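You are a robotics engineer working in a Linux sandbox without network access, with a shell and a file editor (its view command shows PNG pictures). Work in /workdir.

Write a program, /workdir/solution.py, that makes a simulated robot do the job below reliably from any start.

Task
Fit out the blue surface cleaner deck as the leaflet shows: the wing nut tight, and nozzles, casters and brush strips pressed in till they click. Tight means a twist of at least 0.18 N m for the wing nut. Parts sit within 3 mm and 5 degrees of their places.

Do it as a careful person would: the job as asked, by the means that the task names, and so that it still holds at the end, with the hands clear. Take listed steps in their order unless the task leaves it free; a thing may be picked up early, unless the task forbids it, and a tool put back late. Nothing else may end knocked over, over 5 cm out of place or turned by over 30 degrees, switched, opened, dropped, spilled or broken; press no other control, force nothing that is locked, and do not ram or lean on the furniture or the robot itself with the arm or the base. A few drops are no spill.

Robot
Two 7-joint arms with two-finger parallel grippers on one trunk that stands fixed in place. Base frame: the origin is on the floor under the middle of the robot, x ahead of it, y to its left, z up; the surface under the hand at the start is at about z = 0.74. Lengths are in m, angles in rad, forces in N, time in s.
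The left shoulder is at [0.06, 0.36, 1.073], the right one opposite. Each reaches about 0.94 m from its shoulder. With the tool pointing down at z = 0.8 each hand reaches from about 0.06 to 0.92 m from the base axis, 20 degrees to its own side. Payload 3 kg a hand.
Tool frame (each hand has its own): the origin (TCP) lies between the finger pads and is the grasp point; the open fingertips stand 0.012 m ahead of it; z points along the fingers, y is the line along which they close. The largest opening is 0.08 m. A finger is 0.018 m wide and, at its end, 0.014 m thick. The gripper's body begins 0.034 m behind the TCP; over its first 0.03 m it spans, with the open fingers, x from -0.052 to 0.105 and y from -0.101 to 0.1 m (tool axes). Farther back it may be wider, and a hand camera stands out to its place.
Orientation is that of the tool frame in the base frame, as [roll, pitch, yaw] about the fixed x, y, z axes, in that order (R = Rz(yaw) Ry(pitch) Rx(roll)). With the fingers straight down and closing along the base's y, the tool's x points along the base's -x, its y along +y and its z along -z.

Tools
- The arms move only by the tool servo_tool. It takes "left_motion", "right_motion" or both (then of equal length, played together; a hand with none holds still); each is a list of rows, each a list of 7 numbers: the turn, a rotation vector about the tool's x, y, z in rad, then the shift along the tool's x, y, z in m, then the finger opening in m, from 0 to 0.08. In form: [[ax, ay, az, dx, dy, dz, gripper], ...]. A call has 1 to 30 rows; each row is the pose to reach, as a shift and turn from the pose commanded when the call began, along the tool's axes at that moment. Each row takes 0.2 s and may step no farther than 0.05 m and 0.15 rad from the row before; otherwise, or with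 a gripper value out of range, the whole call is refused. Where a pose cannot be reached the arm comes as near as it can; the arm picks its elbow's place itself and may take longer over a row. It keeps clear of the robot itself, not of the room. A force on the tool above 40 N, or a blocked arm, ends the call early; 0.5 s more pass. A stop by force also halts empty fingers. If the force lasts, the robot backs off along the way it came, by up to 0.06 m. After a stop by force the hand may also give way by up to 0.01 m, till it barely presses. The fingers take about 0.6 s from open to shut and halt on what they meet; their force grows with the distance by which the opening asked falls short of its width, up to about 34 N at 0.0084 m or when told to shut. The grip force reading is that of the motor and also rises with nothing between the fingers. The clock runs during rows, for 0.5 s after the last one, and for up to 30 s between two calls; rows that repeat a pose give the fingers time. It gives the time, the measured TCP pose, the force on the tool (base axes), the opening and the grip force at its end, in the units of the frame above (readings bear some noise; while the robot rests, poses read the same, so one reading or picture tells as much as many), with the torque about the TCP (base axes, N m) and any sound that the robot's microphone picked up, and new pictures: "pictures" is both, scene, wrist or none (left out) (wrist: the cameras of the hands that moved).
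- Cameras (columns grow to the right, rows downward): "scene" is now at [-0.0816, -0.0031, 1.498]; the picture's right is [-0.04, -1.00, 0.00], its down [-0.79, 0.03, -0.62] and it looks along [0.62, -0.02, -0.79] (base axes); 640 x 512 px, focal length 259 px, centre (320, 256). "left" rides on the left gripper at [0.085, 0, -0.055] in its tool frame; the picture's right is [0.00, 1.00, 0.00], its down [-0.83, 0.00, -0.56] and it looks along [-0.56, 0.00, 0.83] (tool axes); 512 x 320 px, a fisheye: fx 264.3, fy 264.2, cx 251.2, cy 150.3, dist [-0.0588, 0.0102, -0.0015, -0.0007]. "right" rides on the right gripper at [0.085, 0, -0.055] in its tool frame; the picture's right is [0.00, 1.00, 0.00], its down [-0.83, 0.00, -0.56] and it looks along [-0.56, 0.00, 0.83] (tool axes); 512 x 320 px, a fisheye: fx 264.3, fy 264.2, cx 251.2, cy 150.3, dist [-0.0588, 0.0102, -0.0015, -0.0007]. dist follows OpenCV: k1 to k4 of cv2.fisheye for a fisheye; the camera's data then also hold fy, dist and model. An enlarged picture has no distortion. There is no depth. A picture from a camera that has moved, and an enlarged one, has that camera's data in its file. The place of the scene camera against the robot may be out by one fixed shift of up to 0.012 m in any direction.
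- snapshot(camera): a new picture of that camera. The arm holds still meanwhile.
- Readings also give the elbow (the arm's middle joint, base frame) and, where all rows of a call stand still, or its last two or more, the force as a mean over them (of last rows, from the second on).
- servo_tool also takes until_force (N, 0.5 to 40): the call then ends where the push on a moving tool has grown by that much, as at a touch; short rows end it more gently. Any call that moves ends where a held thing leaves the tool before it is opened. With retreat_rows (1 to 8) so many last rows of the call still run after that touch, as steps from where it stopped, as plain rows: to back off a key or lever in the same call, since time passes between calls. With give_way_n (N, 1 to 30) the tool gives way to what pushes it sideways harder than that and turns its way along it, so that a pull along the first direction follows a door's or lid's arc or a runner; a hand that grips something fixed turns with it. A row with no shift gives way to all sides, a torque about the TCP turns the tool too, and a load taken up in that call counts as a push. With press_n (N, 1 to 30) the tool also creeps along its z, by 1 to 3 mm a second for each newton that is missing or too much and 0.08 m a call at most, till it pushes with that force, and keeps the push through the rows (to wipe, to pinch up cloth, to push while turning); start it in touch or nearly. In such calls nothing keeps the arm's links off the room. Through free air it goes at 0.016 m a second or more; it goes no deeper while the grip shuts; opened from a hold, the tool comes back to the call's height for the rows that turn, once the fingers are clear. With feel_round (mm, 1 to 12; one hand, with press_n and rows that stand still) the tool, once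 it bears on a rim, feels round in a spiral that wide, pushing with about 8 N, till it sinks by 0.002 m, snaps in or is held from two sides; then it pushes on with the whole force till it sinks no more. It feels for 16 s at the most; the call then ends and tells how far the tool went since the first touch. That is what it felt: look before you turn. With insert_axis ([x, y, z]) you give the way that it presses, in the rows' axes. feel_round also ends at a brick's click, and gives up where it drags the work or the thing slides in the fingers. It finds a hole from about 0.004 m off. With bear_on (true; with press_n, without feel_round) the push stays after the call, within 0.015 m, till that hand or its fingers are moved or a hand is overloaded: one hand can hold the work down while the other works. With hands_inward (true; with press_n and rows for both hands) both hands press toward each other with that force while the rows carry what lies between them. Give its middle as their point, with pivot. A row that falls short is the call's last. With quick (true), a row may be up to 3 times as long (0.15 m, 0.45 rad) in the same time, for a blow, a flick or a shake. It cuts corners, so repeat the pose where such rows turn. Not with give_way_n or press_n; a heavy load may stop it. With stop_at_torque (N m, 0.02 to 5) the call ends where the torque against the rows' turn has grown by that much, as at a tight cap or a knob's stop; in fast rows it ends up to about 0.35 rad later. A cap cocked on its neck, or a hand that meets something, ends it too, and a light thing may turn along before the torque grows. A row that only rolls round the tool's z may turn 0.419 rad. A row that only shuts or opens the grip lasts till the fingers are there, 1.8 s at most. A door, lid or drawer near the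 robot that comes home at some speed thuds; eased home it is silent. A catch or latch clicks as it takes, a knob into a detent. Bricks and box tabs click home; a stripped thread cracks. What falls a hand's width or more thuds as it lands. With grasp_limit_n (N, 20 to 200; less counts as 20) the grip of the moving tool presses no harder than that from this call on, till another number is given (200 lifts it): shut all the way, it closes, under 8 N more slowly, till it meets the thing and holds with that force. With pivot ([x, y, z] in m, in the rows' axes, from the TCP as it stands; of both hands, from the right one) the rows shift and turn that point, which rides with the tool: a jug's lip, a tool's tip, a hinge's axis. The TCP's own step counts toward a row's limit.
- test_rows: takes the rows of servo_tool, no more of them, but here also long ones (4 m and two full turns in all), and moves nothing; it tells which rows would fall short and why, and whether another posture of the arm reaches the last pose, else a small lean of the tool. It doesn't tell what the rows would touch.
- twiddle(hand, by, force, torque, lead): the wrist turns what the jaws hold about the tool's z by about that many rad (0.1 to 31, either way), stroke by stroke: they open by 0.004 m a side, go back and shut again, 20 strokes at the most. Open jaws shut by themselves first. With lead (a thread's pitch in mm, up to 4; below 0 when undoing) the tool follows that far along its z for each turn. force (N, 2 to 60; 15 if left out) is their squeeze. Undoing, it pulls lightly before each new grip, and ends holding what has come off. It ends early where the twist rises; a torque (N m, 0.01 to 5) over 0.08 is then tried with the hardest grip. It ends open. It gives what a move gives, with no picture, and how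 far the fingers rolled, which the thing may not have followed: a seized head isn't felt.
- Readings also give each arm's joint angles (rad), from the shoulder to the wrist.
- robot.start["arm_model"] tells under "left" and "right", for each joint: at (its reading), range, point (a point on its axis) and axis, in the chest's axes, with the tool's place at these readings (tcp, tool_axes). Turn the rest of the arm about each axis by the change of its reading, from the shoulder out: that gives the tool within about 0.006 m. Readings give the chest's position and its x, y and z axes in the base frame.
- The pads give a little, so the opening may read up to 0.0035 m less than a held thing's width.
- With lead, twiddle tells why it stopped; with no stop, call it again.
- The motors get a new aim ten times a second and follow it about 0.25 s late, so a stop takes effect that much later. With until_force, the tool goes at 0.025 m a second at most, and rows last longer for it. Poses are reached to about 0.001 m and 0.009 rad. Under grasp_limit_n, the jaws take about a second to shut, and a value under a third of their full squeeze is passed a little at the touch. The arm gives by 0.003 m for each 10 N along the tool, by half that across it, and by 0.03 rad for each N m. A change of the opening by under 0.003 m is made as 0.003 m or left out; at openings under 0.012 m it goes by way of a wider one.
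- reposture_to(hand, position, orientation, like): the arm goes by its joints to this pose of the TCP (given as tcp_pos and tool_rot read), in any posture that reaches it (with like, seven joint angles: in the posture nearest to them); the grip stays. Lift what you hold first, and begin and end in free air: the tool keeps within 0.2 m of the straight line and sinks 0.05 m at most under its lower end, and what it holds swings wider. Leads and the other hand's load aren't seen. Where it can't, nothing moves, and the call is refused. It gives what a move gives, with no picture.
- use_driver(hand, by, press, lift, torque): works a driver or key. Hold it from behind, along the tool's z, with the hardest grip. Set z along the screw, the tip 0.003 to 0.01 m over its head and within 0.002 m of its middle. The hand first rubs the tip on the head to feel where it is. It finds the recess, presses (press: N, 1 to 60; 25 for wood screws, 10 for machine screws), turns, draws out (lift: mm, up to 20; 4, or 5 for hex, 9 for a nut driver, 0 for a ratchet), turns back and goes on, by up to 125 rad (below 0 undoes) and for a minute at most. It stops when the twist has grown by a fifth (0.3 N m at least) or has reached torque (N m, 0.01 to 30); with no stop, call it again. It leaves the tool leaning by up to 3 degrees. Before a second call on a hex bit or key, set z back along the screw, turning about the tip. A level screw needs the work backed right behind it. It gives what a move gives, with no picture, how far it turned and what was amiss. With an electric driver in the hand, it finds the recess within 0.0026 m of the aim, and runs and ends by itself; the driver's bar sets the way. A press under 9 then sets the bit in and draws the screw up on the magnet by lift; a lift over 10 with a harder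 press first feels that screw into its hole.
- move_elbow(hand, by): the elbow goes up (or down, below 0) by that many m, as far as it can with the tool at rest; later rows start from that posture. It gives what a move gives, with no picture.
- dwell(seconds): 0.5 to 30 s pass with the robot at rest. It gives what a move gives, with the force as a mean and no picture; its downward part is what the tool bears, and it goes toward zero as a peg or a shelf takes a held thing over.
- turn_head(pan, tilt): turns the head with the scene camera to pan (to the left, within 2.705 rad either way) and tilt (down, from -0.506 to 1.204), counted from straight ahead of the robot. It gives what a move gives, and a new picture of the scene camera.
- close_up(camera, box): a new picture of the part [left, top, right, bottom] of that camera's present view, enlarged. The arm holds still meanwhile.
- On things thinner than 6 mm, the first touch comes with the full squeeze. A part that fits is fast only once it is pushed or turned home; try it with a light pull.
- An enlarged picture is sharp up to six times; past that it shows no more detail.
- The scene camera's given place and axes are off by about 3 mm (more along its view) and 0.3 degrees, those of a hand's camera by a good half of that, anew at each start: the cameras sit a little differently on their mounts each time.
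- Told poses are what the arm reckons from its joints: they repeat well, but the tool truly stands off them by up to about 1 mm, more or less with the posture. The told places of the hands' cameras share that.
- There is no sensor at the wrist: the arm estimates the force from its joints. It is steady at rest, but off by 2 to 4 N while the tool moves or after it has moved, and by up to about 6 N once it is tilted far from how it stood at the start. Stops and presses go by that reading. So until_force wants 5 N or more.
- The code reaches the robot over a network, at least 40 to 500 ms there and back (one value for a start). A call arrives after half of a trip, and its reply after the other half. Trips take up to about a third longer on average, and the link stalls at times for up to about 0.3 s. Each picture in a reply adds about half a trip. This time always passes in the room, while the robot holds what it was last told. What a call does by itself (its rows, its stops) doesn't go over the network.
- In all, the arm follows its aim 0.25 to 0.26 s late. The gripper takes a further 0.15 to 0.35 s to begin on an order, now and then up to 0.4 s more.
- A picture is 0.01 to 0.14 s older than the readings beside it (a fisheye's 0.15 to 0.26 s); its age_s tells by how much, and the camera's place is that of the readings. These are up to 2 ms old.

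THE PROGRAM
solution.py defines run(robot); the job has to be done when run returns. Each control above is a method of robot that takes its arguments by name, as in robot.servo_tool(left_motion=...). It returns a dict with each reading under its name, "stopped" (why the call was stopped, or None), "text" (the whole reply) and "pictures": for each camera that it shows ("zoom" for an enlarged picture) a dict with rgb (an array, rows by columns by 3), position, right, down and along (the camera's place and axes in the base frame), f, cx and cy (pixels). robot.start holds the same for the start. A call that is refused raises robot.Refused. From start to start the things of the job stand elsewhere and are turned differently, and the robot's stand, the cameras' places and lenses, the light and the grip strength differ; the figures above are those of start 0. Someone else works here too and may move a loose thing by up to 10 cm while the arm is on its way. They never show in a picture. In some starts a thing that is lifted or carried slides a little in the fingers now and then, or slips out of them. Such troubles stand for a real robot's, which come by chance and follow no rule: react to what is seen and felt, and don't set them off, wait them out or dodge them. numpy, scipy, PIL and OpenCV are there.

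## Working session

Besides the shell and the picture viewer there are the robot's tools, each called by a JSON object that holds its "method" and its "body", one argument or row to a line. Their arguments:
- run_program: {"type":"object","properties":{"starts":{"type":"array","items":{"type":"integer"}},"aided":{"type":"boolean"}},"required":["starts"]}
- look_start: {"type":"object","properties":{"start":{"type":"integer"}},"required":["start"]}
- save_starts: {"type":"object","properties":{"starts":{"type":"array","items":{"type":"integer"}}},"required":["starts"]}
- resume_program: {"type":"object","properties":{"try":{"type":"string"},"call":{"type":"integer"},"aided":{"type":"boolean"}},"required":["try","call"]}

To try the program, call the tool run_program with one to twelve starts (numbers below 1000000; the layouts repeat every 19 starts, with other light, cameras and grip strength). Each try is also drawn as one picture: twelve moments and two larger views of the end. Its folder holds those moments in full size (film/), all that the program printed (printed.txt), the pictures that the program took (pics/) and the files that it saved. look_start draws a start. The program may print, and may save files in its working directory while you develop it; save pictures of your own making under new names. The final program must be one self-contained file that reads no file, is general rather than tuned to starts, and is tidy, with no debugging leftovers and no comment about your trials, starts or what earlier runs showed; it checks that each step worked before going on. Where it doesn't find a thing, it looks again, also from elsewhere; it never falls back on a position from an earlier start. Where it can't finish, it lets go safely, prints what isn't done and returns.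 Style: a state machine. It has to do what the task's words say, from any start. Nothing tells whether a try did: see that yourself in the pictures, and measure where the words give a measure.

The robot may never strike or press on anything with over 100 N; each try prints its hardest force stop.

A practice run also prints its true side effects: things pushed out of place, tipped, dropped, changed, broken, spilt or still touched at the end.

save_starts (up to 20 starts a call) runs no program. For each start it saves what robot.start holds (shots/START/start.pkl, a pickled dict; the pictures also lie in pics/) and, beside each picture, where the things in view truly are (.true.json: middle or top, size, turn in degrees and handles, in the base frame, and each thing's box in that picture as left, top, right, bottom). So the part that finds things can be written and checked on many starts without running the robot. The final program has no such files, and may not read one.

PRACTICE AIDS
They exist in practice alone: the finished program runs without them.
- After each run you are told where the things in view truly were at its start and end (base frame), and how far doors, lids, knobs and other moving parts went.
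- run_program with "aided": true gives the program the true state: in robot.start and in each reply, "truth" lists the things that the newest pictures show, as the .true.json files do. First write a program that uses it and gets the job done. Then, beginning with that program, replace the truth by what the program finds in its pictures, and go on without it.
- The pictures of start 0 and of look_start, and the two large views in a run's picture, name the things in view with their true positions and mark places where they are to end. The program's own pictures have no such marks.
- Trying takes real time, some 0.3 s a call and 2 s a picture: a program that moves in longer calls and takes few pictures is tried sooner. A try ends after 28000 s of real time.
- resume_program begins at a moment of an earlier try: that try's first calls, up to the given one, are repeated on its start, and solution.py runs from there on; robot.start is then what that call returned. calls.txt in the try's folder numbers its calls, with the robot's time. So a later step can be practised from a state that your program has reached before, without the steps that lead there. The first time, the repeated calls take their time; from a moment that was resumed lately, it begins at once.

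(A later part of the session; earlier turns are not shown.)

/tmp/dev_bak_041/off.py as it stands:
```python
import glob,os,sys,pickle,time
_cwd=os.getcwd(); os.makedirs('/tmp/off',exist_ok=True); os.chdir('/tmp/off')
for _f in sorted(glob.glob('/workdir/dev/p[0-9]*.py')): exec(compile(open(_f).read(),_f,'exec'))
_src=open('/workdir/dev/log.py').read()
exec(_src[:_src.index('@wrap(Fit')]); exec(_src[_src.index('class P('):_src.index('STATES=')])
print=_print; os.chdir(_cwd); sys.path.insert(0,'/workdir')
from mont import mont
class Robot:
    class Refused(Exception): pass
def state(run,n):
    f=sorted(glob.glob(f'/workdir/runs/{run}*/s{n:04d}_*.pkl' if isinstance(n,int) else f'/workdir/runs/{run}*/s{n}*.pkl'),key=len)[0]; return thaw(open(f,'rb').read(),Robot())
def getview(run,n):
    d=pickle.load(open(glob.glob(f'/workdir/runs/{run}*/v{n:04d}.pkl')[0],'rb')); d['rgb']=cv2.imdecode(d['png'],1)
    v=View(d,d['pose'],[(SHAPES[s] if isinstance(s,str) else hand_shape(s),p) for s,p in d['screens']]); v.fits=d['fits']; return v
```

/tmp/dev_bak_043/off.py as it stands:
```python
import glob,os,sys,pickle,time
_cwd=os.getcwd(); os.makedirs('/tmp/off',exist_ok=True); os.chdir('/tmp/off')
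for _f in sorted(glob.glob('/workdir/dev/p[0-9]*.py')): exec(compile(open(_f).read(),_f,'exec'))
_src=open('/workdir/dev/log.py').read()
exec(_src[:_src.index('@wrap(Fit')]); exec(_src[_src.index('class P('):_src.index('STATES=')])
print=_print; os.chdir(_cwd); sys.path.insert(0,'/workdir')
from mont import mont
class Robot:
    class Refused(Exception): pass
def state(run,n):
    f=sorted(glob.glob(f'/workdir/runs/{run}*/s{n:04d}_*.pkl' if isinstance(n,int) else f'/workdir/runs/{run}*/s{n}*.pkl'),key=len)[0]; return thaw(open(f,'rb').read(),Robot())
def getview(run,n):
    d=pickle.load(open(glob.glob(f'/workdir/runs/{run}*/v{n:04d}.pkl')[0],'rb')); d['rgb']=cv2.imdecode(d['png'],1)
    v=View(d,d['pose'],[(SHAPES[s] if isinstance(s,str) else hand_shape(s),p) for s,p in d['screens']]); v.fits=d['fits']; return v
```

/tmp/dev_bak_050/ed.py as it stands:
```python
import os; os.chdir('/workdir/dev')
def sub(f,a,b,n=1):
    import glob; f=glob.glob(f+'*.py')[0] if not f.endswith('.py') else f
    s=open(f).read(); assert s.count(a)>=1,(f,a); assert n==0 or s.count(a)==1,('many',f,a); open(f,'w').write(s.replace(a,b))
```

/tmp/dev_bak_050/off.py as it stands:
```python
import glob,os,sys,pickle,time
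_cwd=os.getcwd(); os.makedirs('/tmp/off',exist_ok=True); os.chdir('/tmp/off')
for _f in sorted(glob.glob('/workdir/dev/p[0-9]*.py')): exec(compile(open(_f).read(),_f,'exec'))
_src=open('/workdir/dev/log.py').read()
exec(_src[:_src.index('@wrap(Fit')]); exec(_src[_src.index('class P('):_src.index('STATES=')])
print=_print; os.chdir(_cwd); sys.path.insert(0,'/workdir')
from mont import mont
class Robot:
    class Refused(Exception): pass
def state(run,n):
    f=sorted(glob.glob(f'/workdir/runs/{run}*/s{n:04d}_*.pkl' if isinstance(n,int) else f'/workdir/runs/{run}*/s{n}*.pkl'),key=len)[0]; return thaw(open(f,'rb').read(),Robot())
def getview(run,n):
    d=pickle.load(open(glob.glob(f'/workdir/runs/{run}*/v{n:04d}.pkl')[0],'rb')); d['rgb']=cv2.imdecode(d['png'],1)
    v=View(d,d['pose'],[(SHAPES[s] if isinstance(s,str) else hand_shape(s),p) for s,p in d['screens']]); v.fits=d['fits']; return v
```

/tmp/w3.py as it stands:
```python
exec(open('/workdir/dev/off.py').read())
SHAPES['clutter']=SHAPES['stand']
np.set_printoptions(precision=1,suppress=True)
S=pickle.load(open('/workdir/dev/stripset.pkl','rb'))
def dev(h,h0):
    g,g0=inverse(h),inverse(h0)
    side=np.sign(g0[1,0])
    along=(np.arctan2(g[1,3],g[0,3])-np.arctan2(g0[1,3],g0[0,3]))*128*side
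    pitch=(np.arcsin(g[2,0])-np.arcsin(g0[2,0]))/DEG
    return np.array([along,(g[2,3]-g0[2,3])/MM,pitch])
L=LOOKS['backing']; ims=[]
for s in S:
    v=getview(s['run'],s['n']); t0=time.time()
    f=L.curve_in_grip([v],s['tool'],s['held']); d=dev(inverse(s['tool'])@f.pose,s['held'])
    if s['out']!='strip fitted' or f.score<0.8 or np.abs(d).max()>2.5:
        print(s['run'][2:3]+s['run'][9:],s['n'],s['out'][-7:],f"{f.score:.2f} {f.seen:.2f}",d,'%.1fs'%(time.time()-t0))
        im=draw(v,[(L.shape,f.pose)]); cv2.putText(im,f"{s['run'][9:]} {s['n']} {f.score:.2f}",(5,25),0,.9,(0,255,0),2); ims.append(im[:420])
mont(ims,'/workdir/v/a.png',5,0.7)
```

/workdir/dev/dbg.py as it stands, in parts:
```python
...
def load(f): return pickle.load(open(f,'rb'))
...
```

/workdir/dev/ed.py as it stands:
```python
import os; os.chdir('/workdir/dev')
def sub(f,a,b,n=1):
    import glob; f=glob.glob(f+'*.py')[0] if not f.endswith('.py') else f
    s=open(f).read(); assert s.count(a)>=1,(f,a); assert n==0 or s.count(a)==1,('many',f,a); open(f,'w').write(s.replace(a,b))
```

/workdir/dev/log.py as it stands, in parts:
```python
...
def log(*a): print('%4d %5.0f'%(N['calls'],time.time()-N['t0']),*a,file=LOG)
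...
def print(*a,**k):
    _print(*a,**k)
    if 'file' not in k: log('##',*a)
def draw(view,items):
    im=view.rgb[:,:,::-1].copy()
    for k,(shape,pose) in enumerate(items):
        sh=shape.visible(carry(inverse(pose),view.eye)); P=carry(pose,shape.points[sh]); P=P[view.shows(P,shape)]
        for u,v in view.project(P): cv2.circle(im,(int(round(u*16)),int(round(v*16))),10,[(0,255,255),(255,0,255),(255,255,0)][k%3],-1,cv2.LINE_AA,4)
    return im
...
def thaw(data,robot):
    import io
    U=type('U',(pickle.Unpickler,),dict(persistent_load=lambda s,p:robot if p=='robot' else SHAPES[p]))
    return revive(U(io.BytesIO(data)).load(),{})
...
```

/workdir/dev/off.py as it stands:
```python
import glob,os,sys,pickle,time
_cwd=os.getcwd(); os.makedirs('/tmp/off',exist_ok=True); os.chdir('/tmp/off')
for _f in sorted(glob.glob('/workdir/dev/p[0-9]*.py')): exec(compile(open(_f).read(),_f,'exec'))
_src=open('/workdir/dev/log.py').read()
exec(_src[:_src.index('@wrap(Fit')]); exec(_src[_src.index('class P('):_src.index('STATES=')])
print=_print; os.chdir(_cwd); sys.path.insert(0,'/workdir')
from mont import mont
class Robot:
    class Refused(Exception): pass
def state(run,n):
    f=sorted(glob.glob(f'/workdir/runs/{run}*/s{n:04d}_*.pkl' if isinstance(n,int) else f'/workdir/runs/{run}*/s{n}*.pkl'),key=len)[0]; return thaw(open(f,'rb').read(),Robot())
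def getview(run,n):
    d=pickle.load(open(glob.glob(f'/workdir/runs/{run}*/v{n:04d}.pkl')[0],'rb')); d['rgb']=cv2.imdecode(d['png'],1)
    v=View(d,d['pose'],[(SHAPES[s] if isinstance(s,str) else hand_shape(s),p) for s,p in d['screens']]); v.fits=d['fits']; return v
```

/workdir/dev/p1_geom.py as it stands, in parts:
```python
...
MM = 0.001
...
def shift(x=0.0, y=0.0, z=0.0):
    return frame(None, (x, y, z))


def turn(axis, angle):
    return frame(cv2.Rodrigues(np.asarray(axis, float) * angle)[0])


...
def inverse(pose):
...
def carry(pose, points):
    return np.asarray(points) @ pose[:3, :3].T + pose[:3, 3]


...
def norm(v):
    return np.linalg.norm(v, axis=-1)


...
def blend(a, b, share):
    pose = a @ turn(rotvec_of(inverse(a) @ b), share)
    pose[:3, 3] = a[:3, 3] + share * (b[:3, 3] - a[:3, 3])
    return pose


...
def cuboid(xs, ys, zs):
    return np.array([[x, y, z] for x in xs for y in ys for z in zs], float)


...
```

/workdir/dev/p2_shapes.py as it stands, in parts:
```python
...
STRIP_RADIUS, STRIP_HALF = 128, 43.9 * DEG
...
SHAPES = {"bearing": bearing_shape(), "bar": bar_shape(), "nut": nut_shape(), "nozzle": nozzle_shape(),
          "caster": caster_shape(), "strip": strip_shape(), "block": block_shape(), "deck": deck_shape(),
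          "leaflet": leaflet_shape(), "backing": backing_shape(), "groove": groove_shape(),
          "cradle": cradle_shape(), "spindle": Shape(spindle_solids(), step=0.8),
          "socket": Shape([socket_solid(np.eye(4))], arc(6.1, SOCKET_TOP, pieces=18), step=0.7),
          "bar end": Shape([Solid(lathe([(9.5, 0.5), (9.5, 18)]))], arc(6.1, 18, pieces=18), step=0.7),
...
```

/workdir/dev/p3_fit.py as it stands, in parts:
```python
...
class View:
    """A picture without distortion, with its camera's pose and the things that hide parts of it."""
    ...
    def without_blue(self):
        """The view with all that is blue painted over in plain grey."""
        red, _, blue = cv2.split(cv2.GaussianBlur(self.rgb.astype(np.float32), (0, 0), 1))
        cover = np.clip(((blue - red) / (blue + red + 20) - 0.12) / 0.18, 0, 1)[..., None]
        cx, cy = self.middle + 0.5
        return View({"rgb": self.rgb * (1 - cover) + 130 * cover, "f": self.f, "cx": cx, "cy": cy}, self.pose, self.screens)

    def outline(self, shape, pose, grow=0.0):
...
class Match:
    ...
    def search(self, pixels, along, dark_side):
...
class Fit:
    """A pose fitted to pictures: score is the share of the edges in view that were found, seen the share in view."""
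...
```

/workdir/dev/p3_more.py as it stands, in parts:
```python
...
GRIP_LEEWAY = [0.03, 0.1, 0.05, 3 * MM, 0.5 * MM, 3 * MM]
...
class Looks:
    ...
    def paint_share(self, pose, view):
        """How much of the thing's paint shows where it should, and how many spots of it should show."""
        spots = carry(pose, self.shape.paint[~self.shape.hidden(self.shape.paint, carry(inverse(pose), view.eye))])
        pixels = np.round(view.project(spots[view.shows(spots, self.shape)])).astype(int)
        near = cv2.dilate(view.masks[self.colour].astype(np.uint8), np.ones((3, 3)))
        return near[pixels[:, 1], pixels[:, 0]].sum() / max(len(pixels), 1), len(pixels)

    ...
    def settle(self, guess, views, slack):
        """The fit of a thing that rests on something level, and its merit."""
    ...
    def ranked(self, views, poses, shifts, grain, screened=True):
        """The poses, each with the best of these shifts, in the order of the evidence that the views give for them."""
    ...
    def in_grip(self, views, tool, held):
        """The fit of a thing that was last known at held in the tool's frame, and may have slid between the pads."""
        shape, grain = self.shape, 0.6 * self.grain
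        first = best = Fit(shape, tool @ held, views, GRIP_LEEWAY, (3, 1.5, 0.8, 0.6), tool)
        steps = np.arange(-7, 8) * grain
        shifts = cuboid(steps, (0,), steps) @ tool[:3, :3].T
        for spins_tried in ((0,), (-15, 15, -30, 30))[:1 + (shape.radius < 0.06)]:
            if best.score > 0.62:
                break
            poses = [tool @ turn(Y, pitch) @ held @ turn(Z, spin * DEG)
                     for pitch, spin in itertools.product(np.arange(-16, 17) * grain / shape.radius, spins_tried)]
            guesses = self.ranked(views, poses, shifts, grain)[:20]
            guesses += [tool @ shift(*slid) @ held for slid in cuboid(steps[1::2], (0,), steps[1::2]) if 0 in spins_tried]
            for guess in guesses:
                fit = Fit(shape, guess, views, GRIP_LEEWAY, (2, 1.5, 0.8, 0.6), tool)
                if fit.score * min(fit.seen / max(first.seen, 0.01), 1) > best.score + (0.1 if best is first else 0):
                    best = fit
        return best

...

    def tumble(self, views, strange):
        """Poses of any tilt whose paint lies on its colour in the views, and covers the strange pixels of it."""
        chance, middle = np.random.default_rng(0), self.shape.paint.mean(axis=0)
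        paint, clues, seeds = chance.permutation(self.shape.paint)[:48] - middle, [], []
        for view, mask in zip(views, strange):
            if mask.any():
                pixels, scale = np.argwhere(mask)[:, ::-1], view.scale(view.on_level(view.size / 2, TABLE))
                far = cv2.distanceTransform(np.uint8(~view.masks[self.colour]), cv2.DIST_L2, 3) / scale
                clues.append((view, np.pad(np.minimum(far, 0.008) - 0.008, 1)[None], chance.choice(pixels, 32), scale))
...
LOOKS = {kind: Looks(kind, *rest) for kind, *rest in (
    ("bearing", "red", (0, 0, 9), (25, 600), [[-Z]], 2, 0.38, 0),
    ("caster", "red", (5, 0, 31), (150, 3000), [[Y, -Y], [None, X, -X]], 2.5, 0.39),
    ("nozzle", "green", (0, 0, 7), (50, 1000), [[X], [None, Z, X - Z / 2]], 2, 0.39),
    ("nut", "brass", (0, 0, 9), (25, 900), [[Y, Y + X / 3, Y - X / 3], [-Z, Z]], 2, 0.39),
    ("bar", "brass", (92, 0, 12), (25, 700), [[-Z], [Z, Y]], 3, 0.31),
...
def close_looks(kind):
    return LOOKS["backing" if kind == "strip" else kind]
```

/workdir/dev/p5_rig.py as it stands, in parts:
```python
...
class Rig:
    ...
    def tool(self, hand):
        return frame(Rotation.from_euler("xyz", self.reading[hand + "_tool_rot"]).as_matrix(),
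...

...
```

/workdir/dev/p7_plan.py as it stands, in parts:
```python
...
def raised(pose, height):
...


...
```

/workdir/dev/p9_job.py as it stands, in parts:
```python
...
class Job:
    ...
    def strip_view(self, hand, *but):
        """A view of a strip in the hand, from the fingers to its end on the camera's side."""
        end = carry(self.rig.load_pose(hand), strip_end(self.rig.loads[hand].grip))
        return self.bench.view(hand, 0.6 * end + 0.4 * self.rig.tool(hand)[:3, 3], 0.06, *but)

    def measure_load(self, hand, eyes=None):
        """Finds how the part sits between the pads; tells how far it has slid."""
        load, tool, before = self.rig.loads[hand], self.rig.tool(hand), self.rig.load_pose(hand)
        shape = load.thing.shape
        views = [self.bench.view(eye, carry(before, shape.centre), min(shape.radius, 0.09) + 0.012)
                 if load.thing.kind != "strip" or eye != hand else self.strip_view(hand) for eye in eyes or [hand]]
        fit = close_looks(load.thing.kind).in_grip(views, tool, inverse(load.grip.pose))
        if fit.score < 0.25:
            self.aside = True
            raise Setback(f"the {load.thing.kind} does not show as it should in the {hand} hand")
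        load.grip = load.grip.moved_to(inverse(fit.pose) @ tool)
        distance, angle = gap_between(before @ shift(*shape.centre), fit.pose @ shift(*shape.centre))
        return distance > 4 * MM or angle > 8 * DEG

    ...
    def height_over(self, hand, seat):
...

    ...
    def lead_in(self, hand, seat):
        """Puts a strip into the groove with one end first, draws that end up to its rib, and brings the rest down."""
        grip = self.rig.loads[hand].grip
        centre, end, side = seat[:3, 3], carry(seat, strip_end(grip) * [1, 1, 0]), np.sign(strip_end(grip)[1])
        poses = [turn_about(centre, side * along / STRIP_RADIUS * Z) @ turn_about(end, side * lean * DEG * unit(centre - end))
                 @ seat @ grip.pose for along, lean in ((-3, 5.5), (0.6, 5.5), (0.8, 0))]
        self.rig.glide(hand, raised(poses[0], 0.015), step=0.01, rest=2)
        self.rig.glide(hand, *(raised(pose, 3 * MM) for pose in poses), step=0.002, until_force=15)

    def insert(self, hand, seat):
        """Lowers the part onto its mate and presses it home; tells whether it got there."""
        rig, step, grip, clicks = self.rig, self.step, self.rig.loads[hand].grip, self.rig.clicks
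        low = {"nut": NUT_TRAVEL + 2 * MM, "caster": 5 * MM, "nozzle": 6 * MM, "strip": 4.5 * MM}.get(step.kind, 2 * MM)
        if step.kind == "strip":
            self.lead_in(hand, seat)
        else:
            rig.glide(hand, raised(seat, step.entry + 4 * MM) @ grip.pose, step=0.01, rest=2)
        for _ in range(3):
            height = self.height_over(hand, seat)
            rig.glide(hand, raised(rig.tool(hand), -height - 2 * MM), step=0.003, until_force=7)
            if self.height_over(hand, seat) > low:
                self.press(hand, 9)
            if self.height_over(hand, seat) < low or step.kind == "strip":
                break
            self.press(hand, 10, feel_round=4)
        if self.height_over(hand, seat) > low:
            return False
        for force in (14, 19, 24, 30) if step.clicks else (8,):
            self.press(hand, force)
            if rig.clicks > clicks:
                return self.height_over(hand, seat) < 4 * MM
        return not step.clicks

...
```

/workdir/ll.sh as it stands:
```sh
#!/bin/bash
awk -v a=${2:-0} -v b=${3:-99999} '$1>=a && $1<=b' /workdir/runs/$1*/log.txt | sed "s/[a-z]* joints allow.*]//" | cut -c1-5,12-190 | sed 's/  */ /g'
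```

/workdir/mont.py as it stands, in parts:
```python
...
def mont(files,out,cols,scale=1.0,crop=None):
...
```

View /workdir/v/a.png

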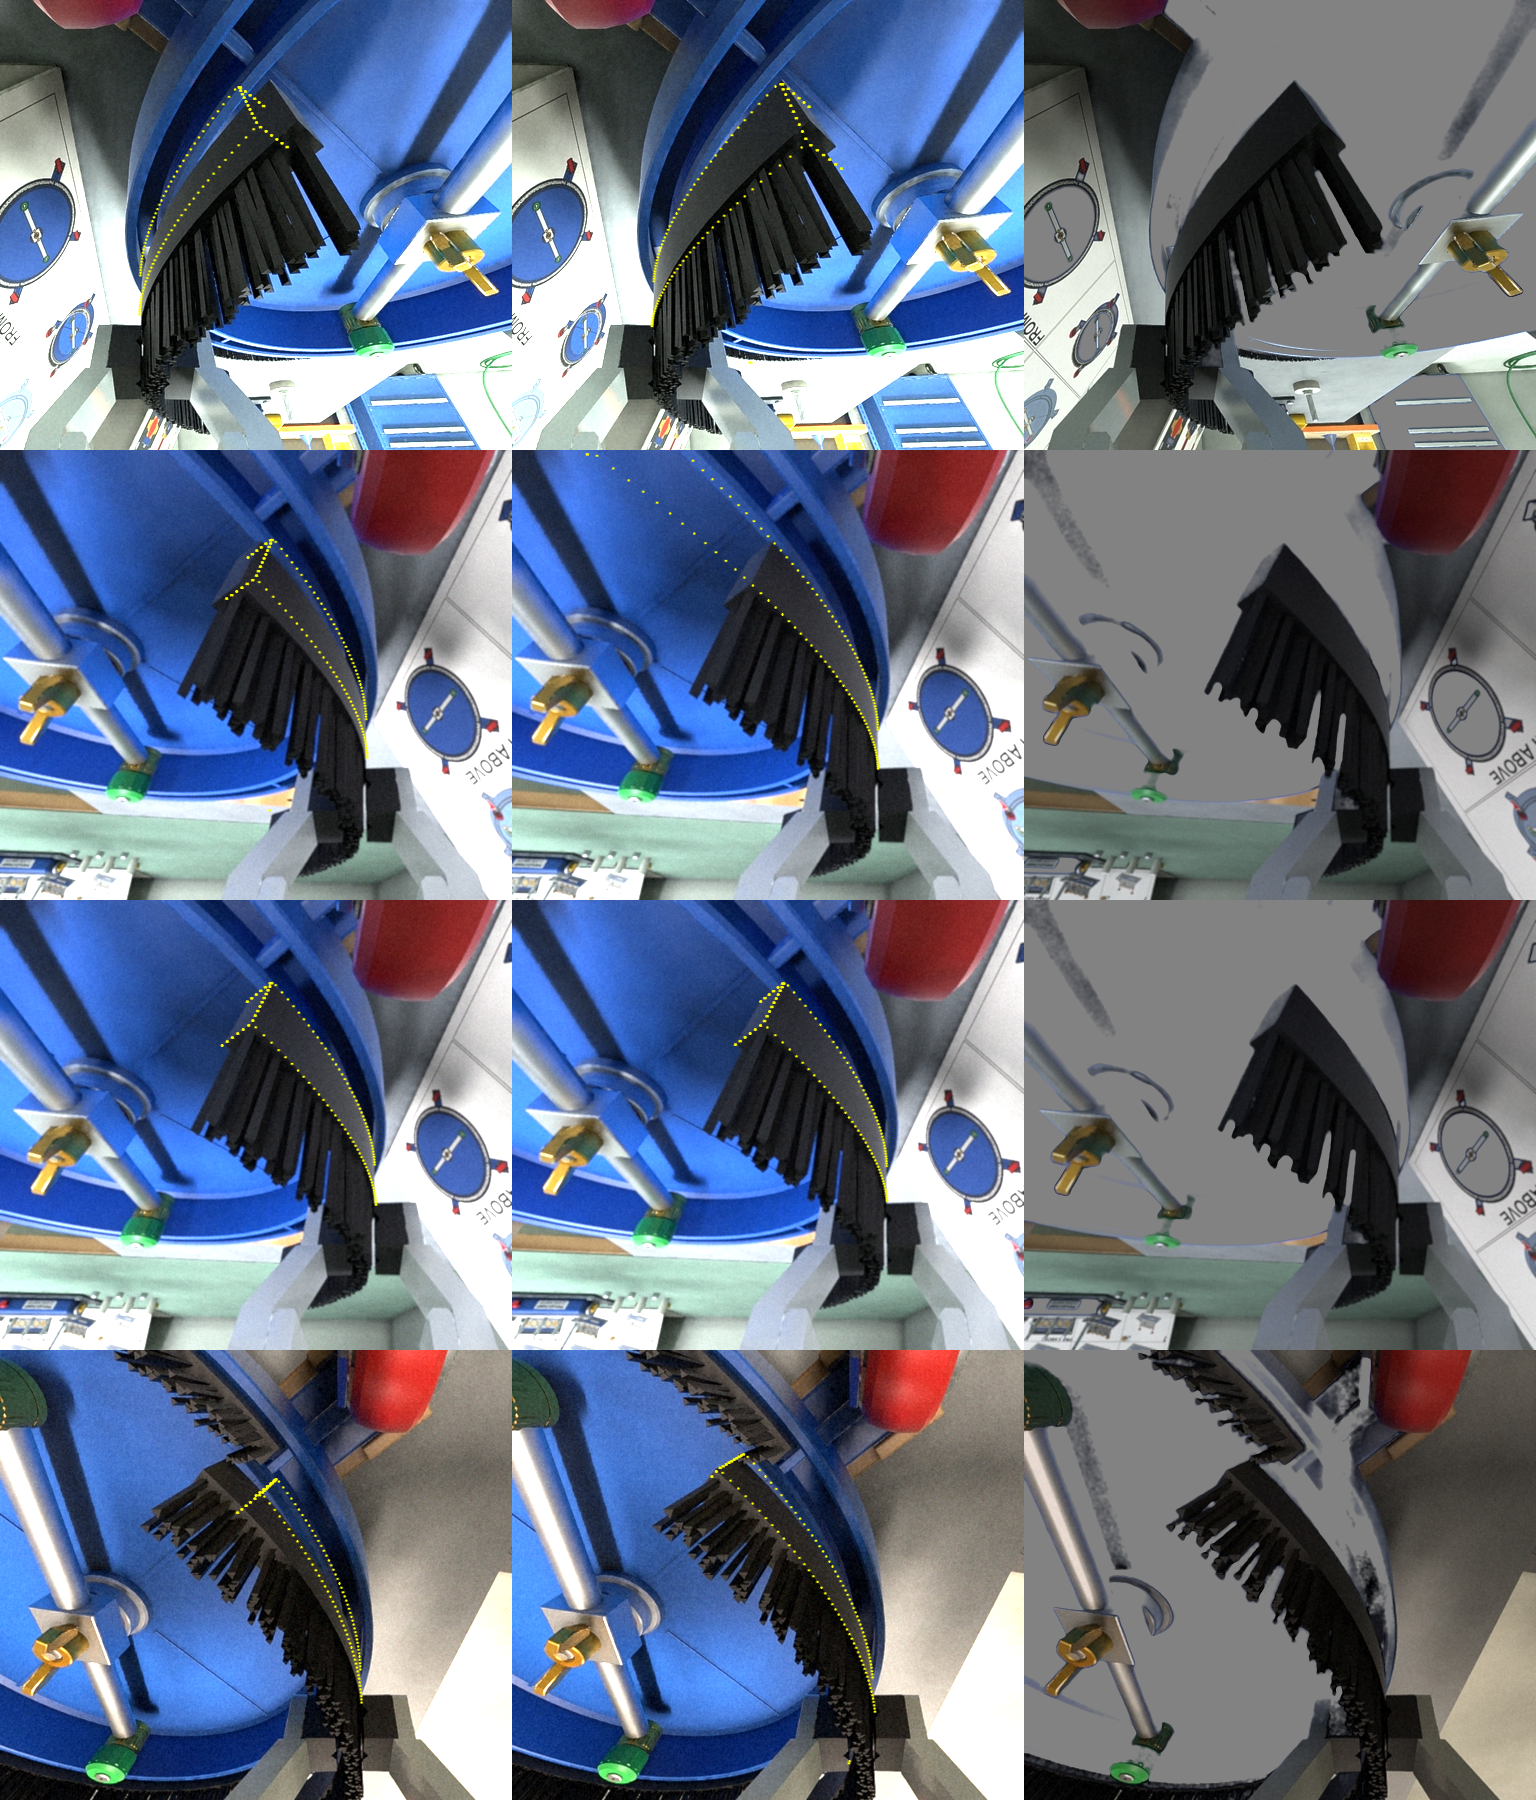

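```bash
cd /workdir/dev; cat > /tmp/w5.py <<'EOF'
exec(open('/tmp/w3.py').read().split("L=LOOKS")[0])
L=LOOKS['backing']; ims=[]
def curve_in_grip(self, views, tool, held):
    shape, grain, plain = self.shape, 0.6 * self.grain, [view.without_blue() for view in views]
    for view in plain: view.masks={'black':view.rgb.max(axis=2)<90}
    poses = [tool @ turn(Y, pitch * grain / shape.radius) @ held @ turn(Z, along * grain / (STRIP_RADIUS * MM))
             for pitch, along in itertools.product(range(-16, 17), range(-15, 16))]
    guesses = self.ranked(plain, poses, np.arange(-7, 8)[:, None] * grain * tool[:3, 2], 2*grain)[:40]
    guesses += [tool @ shift(*slid) @ held for slid in cuboid((0,-3*MM,3*MM),(0,),(0,-3*MM,3*MM))]
    first=Fit(shape, tool@held, plain, GRIP_LEEWAY, (1,), tool)
    def merit(fit):
        return (fit.score * min(fit.seen / max(first.seen, 0.01), 1) + 2*min(self.paint_share(fit.pose,v)[0] for v in plain)
               - 10 * norm(carry(fit.pose, shape.corners) - carry(tool @ held, shape.corners)).mean())
    for count,reaches in ((50,(4,2,1.5)),(12,(2,1.5,.8,.6))):
        fits = sorted((Fit(shape, guess, plain, GRIP_LEEWAY, reaches, tool) for guess in guesses[:count]),key=merit,reverse=True)
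        guesses=[f.pose for f in fits]
    best=fits[0]
    f=Fit(shape, best.pose, views, GRIP_LEEWAY, (1, 0.8, 0.6), tool); f.flat=best.score; f.paint=self.paint_share(best.pose,plain[0])
    return f
for s in S:
    v=getview(s['run'],s['n']); t0=time.time()
    f=curve_in_grip(L,[v],s['tool'],s['held']); d=dev(inverse(s['tool'])@f.pose,s['held'])
    if s['out']!='strip fitted' or f.score<0.75 or np.abs(d).max()>3:
        print(s['run'][2:3]+s['run'][9:],s['n'],s['out'][-7:],f"{f.flat:.2f} {f.score:.2f} {f.seen:.2f} {f.paint[0]:.2f}",d,'%.1fs'%(time.time()-t0))
        im=draw(v,[(L.shape,f.pose)]); cv2.putText(im,f"{s['run'][9:]} {s['n']} {f.score:.2f}",(5,25),0,.9,(0,255,0),2); ims.append(im[:420])
mont(ims,'/workdir/v/a.png',5,0.6)
EOF
python /tmp/w5.py
```

```text
71 651 go home 0.77 0.85 0.61 0.94 [-0.   0.1 -0.2] 3.7s
312 746  fitted 0.75 0.68 0.52 0.93 [ 2.5  0.3 -3.8] 3.5s
317 748  fitted 0.77 0.83 0.56 0.93 [-9.3 -3.  -0.3] 3.6s
926 573  fitted 0.78 0.71 0.58 0.97 [ 1.4  4.1 -3.9] 3.5s
038 525 go home 0.72 0.73 0.50 0.94 [10.6  3.9  2.2] 3.7s
038 533 fingers 0.77 0.81 0.46 0.94 [11.7  2.7 13.9] 3.7s
038 535 fingers 0.87 0.83 0.44 0.97 [15.2  3.2  7.7] 3.7s
038 537 go home 0.90 0.83 0.47 0.97 [10.5 -3.  -0.2] 3.7s
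038 596  fitted 0.72 0.73 0.55 0.88 [ 1.6 -0.2  0.3] 3.7s
040 560 go home 0.75 0.89 0.56 0.94 [-4.7 -1.5 -4.8] 3.6s
040 570 fingers 0.80 0.87 0.70 0.89 [ -8.4   2.2 -12.7] 3.6s
040 572 fingers 0.32 0.37 0.60 0.80 [-17.2  -3.2  -2.5] 3.6s
040 601  fitted 0.79 0.73 0.53 0.94 [-1.4 -2.  -0.1] 3.7s
042 643 fingers 0.54 0.58 0.63 0.97 [ 3.9 -2.1  0.1] 3.8s
042 645 go home 0.91 0.89 0.67 0.92 [-5.9  1.8 -0.6] 3.7s
043 561  fitted 0.68 0.72 0.54 0.93 [ 0.2 -2.9 -2.6] 3.7s
044 563 fingers 0.82 0.88 0.66 0.88 [-0.1 -1.3 -0.5] 3.8s
044 565 go home 0.78 0.86 0.65 0.88 [ 1.6  3.6 -1.1] 3.8s
044 573  fitted 0.85 0.86 0.65 0.94 [ 1.7  3.7 -1. ] 3.9s
044 705 fingers 0.89 0.90 0.62 0.96 [-8.2  0.3 -0.5] 3.5s
044 707 fingers 0.49 0.46 0.60 1.00 [ 2.9 -3.1 -3.1] 3.3s
```

```bash
cd /workdir/dev; python - <<'EOF'
s=open('/tmp/w5.py').read()
a=s.index("    first=Fit"); b=s.index("for s in S:")
s=s[:a]+'''    first=Fit(shape, tool@held, views, GRIP_LEEWAY, (3,1.5,.8,.6), tool)
    def merit(fit):
        return (fit.score * min(fit.seen / max(first.seen, 0.01), 1) * min(min(self.paint_share(fit.pose,v)[0] for v in plain)/0.85,1)**2
               - 12 * norm(carry(fit.pose, shape.corners) - carry(tool @ held, shape.corners)).mean())
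    for count,reaches,seen in ((50,(4,2,1.5),plain),(24,(2,1.5,.8),plain),(10,(1,.8,.6),views)):
        fits = sorted((Fit(shape, guess, seen, GRIP_LEEWAY, reaches, tool) for guess in guesses[:count]),key=merit,reverse=True)
        guesses=[f.pose for f in fits]
    f=max(fits[0],first,key=merit); f.flat=first.score; f.paint=self.paint_share(f.pose,plain[0])
    return f
'''+s[b:]
open('/tmp/w5.py','w').write(s)
EOF
python /tmp/w5.py
```

```text
71 651 go home 0.84 0.85 0.61 0.93 [ 0.1  0.2 -0.2] 3.5s
317 748  fitted 0.72 0.76 0.55 0.88 [-0.5 -3.3 -2.5] 3.3s
038 525 go home 0.50 0.73 0.52 0.83 [7.8 2.  8. ] 3.5s
038 533 fingers 0.43 0.82 0.46 0.97 [11.7  2.6 13.8] 3.4s
038 535 fingers 0.54 0.85 0.43 0.97 [15.2  2.   7.8] 3.3s
038 537 go home 0.75 0.86 0.49 0.97 [10.9  1.4 -0.3] 3.2s
040 560 go home 0.17 0.92 0.55 0.94 [-4.8 -2.1 -4.7] 3.2s
040 570 fingers 0.15 0.89 0.72 0.89 [ -8.    3.1 -13.1] 3.3s
040 572 fingers 0.30 0.45 0.56 0.71 [-0.5 -2.4 -0.8] 3.2s
042 643 fingers 0.17 0.58 0.63 0.92 [ 2.2 -2.7 -0. ] 3.5s
042 645 go home 0.58 0.92 0.67 0.92 [-5.8  1.8 -0.6] 3.5s
043 561  fitted 0.73 0.73 0.55 0.94 [ 0.6 -0.7 -3. ] 3.3s
044 563 fingers 0.18 0.84 0.67 0.88 [ 0.5  0.1 -1.1] 3.2s
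044 565 go home 0.83 0.86 0.64 0.82 [ 1.   2.1 -0.7] 3.3s
044 705 fingers 0.28 0.94 0.60 0.90 [-8.3 -1.5 -0.3] 3.5s
044 707 fingers 0.17 0.68 0.71 0.96 [-16.8   3.3  -2. ] 3.5s
```

```bash
cd /workdir/dev; python - <<'EOF'
from ed import *
s=open('p3_more.py').read()
a=s.index("    def curve_in_grip"); b=s.index("    def tumble")
s=s[:a]+'''    def curve_in_grip(self, views, tool, held):
        """The same for a strip, which slides along its curve.  The deck's rim has that curve too, and is painted over."""
        shape, grain, plain = self.shape, 0.6 * self.grain, [view.without_blue() for view in views]
        first = Fit(shape, tool @ held, views, GRIP_LEEWAY, (3, 1.5, 0.8, 0.6), tool)

        def moved(fit):
            return norm(carry(fit.pose, shape.corners) - carry(tool @ held, shape.corners)).mean()

        def merit(fit):
            dark = min(1, *(self.paint_share(fit.pose, view)[0] / 0.85 for view in plain))
            return fit.score * min(fit.seen / max(first.seen, 0.01), 1) * dark ** 2 - 12 * moved(fit)

        poses = [tool @ turn(Y, pitch * grain / shape.radius) @ held @ turn(Z, along * grain / (STRIP_RADIUS * MM))
                 for pitch, along in itertools.product(range(-16, 17), range(-15, 16))]
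        guesses = self.ranked(plain, poses, np.arange(-7, 8)[:, None] * grain * tool[:3, 2], 2 * grain)[:40]
        guesses += [tool @ shift(*slid * MM) @ held for slid in cuboid((0, -3, 3), (0,), (0, -3, 3))]
        for count, reaches, seen in ((50, (4, 2, 1.5), plain), (24, (2, 1.5, 0.8), plain), (10, (1, 0.8, 0.6), views)):
            fits = sorted((Fit(shape, guess, seen, GRIP_LEEWAY, reaches, tool) for guess in guesses[:count]), key=merit)
            guesses = [fit.pose for fit in fits[::-1]]
        best = max(first, fits[-1], key=merit)
        best.pose = blend(tool @ held, best.pose, 0.6 if moved(best) < 4.5 * MM else 1)
        return best

'''+s[b:]
open('p3_more.py','w').write(s)
sub('p3_fit','''        """The view with all that is blue painted over in plain grey."""''','''        """The view with all that is blue painted over in plain grey; whatever is dark in it counts as black."""''')
sub('p3_fit','''        return View({"rgb": self.rgb * (1 - cover) + 130 * cover, "f": self.f, "cx": cx, "cy": cy}, self.pose, self.screens)
''','''        view = View({"rgb": self.rgb * (1 - cover) + 130 * cover, "f": self.f, "cx": cx, "cy": cy}, self.pose, self.screens)
        view.masks = {"black": view.rgb.max(axis=2) < 90}
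        return view
''')
sub('p3_more','''        for spins_tried in ((0,), (-15, 15, -30, 30))[:1 + (shape.radius < 0.06)]:''','''        for spins_tried in ((0,), (-15, 15, -30, 30))[:1 + (shape.radius < 0.06)]:''')
sub('p9','''self.rig.tool(hand)[:3, 3], 0.06, *but)''','''self.rig.tool(hand)[:3, 3], 0.065, *but)''')
sub('p9','''        shape = load.thing.shape
        views = [self.bench.view(eye, carry(before, shape.centre), min(shape.radius, 0.09) + 0.012)
                 if load.thing.kind != "strip" or eye != hand else self.strip_view(hand) for eye in eyes or [hand]]
        fit = close_looks(load.thing.kind).in_grip(views, tool, inverse(load.grip.pose))
        if fit.score < 0.25:
''','''        shape, looks, curved = load.thing.shape, close_looks(load.thing.kind), load.thing.kind == "strip"
        views = [self.strip_view(hand) if curved and eye == hand else
                 self.bench.view(eye, carry(before, shape.centre), min(shape.radius, 0.09) + 0.012) for eye in eyes or [hand]]
        fit = (looks.curve_in_grip if curved else looks.in_grip)(views, tool, inverse(load.grip.pose))
        if fit.score < (0.5 if curved and not eyes else 0.25):
''')
sub('p9','''"strip": 4.5 * MM}''','''"strip": 6 * MM}''')
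sub('p9','''                return self.height_over(hand, seat) < 4 * MM''','''                return self.height_over(hand, seat) < low''')
sub('p9','''*(raised(pose, 3 * MM) for pose in poses)''','''*(raised(pose, 3.5 * MM) for pose in poses)''')
EOF
grep -n "in_grip" log.py; cd ..; grep -h "hand_over strip" -A14 runs/0[345]*/log.txt | grep -E "in hand|backing" | head -20; ./ll.sh 050_start38 505 520 | cut -c1-180
```

```text
 505 servo l {'press_n': 19} dt 1.9 [0.641, -0.0463, 0.8356] F [-5.4, 3.3, 18.4] Tz -0.03 w 0.0078 j7 -0.721 heard: snap
 505 over -0.5 [-0.5 -0.5] [ 0.1 -0.4 -0.1]
 506 servo l dt 1.8 [0.6409, -0.0463, 0.8356] F [0.1, 1.0, 3.7] Tz 0.05 w 0.0177 j7 -0.719 
 507 servo l dt 1.6 [0.6423, -0.0444, 0.872] F [-1.4, 3.5, 0.8] Tz -0.12 w 0.0177 j7 -0.728 
 508 servo l dt 1.4 [0.6422, -0.046, 0.8811] F [-0.7, 3.5, 1.1] Tz -0.09 w 0.0177 j7 -0.723 
 509 view 509 
 509 == tick_off
 509 ## strip fitted
 509 == next_step
 509 == choose
 509 == pick strip left tilt 0 cost 0.5 at [0.545, 0.248, 0.768] spot [126.0, -24.0, 20.0] w 8 
 510 servo l dt 17.2 [0.6414, -0.0462, 0.9794] F [-2.3, 3.4, -0.6] Tz 0.15 w 0.0177 j7 -0.731 
 511 repos l dt 2.6 [0.6187, 0.1056, 0.9926] F [-1.4, 1.4, 0.5] Tz 0.05 w 0.0177 j7 -1.953 
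 512 repos l dt 2.7 [0.5442, 0.2484, 0.9797] F [-0.9, 2.4, -0.6] Tz 0.22 w 0.0177 j7 -3.206 
 513 servo l dt 1.8 [0.5444, 0.2493, 0.8283] F [-1.1, 0.8, 1.0] Tz 0.12 w 0.0177 j7 -3.091 
 514 servo l dt 1.8 [0.5444, 0.2493, 0.8283] F [-0.9, 0.7, 0.8] Tz 0.12 w 0.0796 j7 -3.091 
 515 view 515 strip 0.38/0.38/1.00 [0.517 0.236 0.758]
 516 servo l dt 2.5 [0.543, 0.2488, 0.7908] F [-0.9, 0.8, 2.5] Tz 0.01 w 0.0245 j7 -3.075 
 517 servo l {'until_force': 10} dt 1.9 [0.5425, 0.2492, 0.7679] F [-0.3, 3.1, 0.6] Tz -0.02 w 0.0245 j7 -3.047 
 518 servo l dt 1.4 [0.5424, 0.2491, 0.768] F [-1.2, 2.9, 1.0] Tz 0.01 w 0.0071 j7 -3.047 
 518 - strip [0.517 0.236 0.758]
 519 servo l dt 2.0 [0.542, 0.2485, 0.8272] F [-2.0, 0.8, 1.5] Tz 0.09 w 0.0071 j7 -3.091 
 519 == route
 519 == seat strip left tilt 0 cost 0.6 at [0.492, -0.196, 0.837] spot [126.0, -24.0, 20.0] w 8 
 520 servo l dt 6.3 [0.5432, 0.2484, 0.9808] F [-0.2, 0.9, 0.7] Tz 0.08 w 0.0071 j7 -3.213 
```

```bash
cd /workdir; python - <<'EOF'
import glob,re,collections
D=collections.defaultdict(list)
for f in sorted(glob.glob('runs/0[345]*/log.txt')):
    if f<'runs/036': continue
    L=open(f).read().split('\n')
    for i,l in enumerate(L):
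        m=re.search(r'== pick (\w+)',l)
        if m:
            for x in L[i+1:i+30]:
                if '==' in x: break
                g=re.search(r'view (\d+) (\w+) ([\d.]+)/([\d.]+)/([\d.]+)',x)
                if g:
                    D[m[1],g[2]].append((float(g[3]),float(g[5]),f[5:8]+f[14:-8],int(g[1]))); break
for k,v in D.items():
    v.sort(); print(k,len(v),v[:7],'median',v[len(v)//2][0])
EOF
```

```text
('strip', 'strip') 63 [(0.35, 1.0, '05044', 589), (0.36, 1.0, '05038', 635), (0.37, 1.0, '04317', 810), (0.37, 1.0, '05043', 502), (0.38, 1.0, '05038', 515), (0.41, 1.0, '04312', 784), (0.45, 1.0, '05042', 575)] median 0.66
('nozzle', 'nozzle') 38 [(0.11, 1.0, '0433', 171), (0.12, 1.0, '0483', 179), (0.67, 1.0, '05038', 182), (0.69, 1.0, '04919', 224), (0.7, 1.0, '0483', 219), (0.71, 1.0, '0463', 341), (0.71, 1.0, '05044', 283)] median 0.77
('caster', 'caster') 68 [(0.09, 1.0, '04516', 212), (0.59, 1.0, '04924', 262), (0.63, 1.0, '04317', 668), (0.63, 1.0, '04926', 310), (0.63, 1.0, '04926', 404), (0.63, 1.0, '05042', 431), (0.64, 1.0, '05044', 451)] median 0.7
('nut', 'nut') 30 [(0.12, 1.0, '04317', 198), (0.65, 1.0, '04312', 179), (0.69, 1.0, '04312', 199), (0.73, 1.0, '05044', 99), (0.74, 1.0, '04926', 116), (0.75, 1.0, '05038', 101), (0.76, 1.0, '04312', 221)] median 0.82
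('bearing', 'bearing') 32 [(0.0, 0.0, '04316', 234), (0.0, 0.0, '04316', 258), (0.0, 0.0, '04316', 345), (0.07, 1.0, '0423', 68), (0.07, 1.0, '04316', 111), (0.07, 1.0, '04516', 231), (0.76, 0.73, '04312', 65)] median 0.9
('bar', 'bar') 20 [(0.24, 1.0, '04923', 196), (0.6, 0.93, '0433', 73), (0.65, 0.97, '04924', 220), (0.68, 0.96, '04924', 241), (0.73, 1.0, '04919', 78), (0.74, 0.93, '04919', 99), (0.75, 0.95, '04516', 355)] median 0.81
('strip', 'backing') 1 [(0.39, 1.0, '05044', 679)] median 0.39
```

```bash
cd /workdir; cat > /tmp/c.py <<'EOF'
exec(open('/workdir/dev/off.py').read())
SHAPES['clutter']=SHAPES['stand']
import re
np.set_printoptions(precision=1,suppress=True)
C=[]
for f in sorted(glob.glob('/workdir/runs/0[345]*/log.txt')):
    run=f.split('/')[3]
    if run<'036': continue
    L=open(f).read().split('\n')
    for i,l in enumerate(L):
        if '== pick strip' in l:
            n=int(l.split()[0])
            for x in L[i+1:i+30]:
                if '==' in x: break
                g=re.search(r'view (\d+) (\w+) ([\d.]+)/([\d.]+)/([\d.]+)',x)
                if g and g[2]=='strip':
                    fs=sorted(glob.glob(f'/workdir/runs/{run}/s{n:04d}_pick*.pkl'),key=len)
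                    if fs:
                        try: j=thaw(open(fs[-1],'rb').read(),Robot()); C.append(dict(run=run,n=int(g[1]),prior=j.thing.pose,old=float(g[3])))
                        except Exception as e: print(e)
                    break
pickle.dump(C,open('/workdir/dev/confset.pkl','wb')); print(len(C))
ims=[]
for c in sorted(C,key=lambda c:c['old'])[:6]:
    v=getview(c['run'],c['n'])
    f=LOOKS['strip'].settle(c['prior'],[v],6*MM); g=LOOKS['backing'].settle(c['prior'],[v],6*MM)
    print(c['run'],c['n'],f"{f.score:.2f} {g.score:.2f}",(carry(g.pose,g.matches[0].local[0]*0+SHAPES['strip'].centre)-carry(f.pose,SHAPES['strip'].centre))/MM)
    v.rgb=np.uint8(np.clip(v.rgb*1.5,0,255))
    ims+=[draw(v,[(SHAPES['strip'],f.pose)]),draw(v,[(SHAPES['backing'],g.pose)])]
mont(ims,'/workdir/v/a.png',4,0.9)
EOF
python /tmp/c.py
```

```text
63
050_start44 589 0.35 0.57 [-0.4  0.8  0. ]
050_start38 635 0.36 0.73 [-1.4 -0.6  0. ]
043_start17 810 0.37 0.69 [-1.9 -0.8  0. ]
050_start43 502 0.37 0.32 [ 0.4 -0.6 -0. ]
050_start38 515 0.38 0.49 [1.7 1.5 0. ]
043_start12 784 0.41 0.54 [2.1 1.2 0. ]
```

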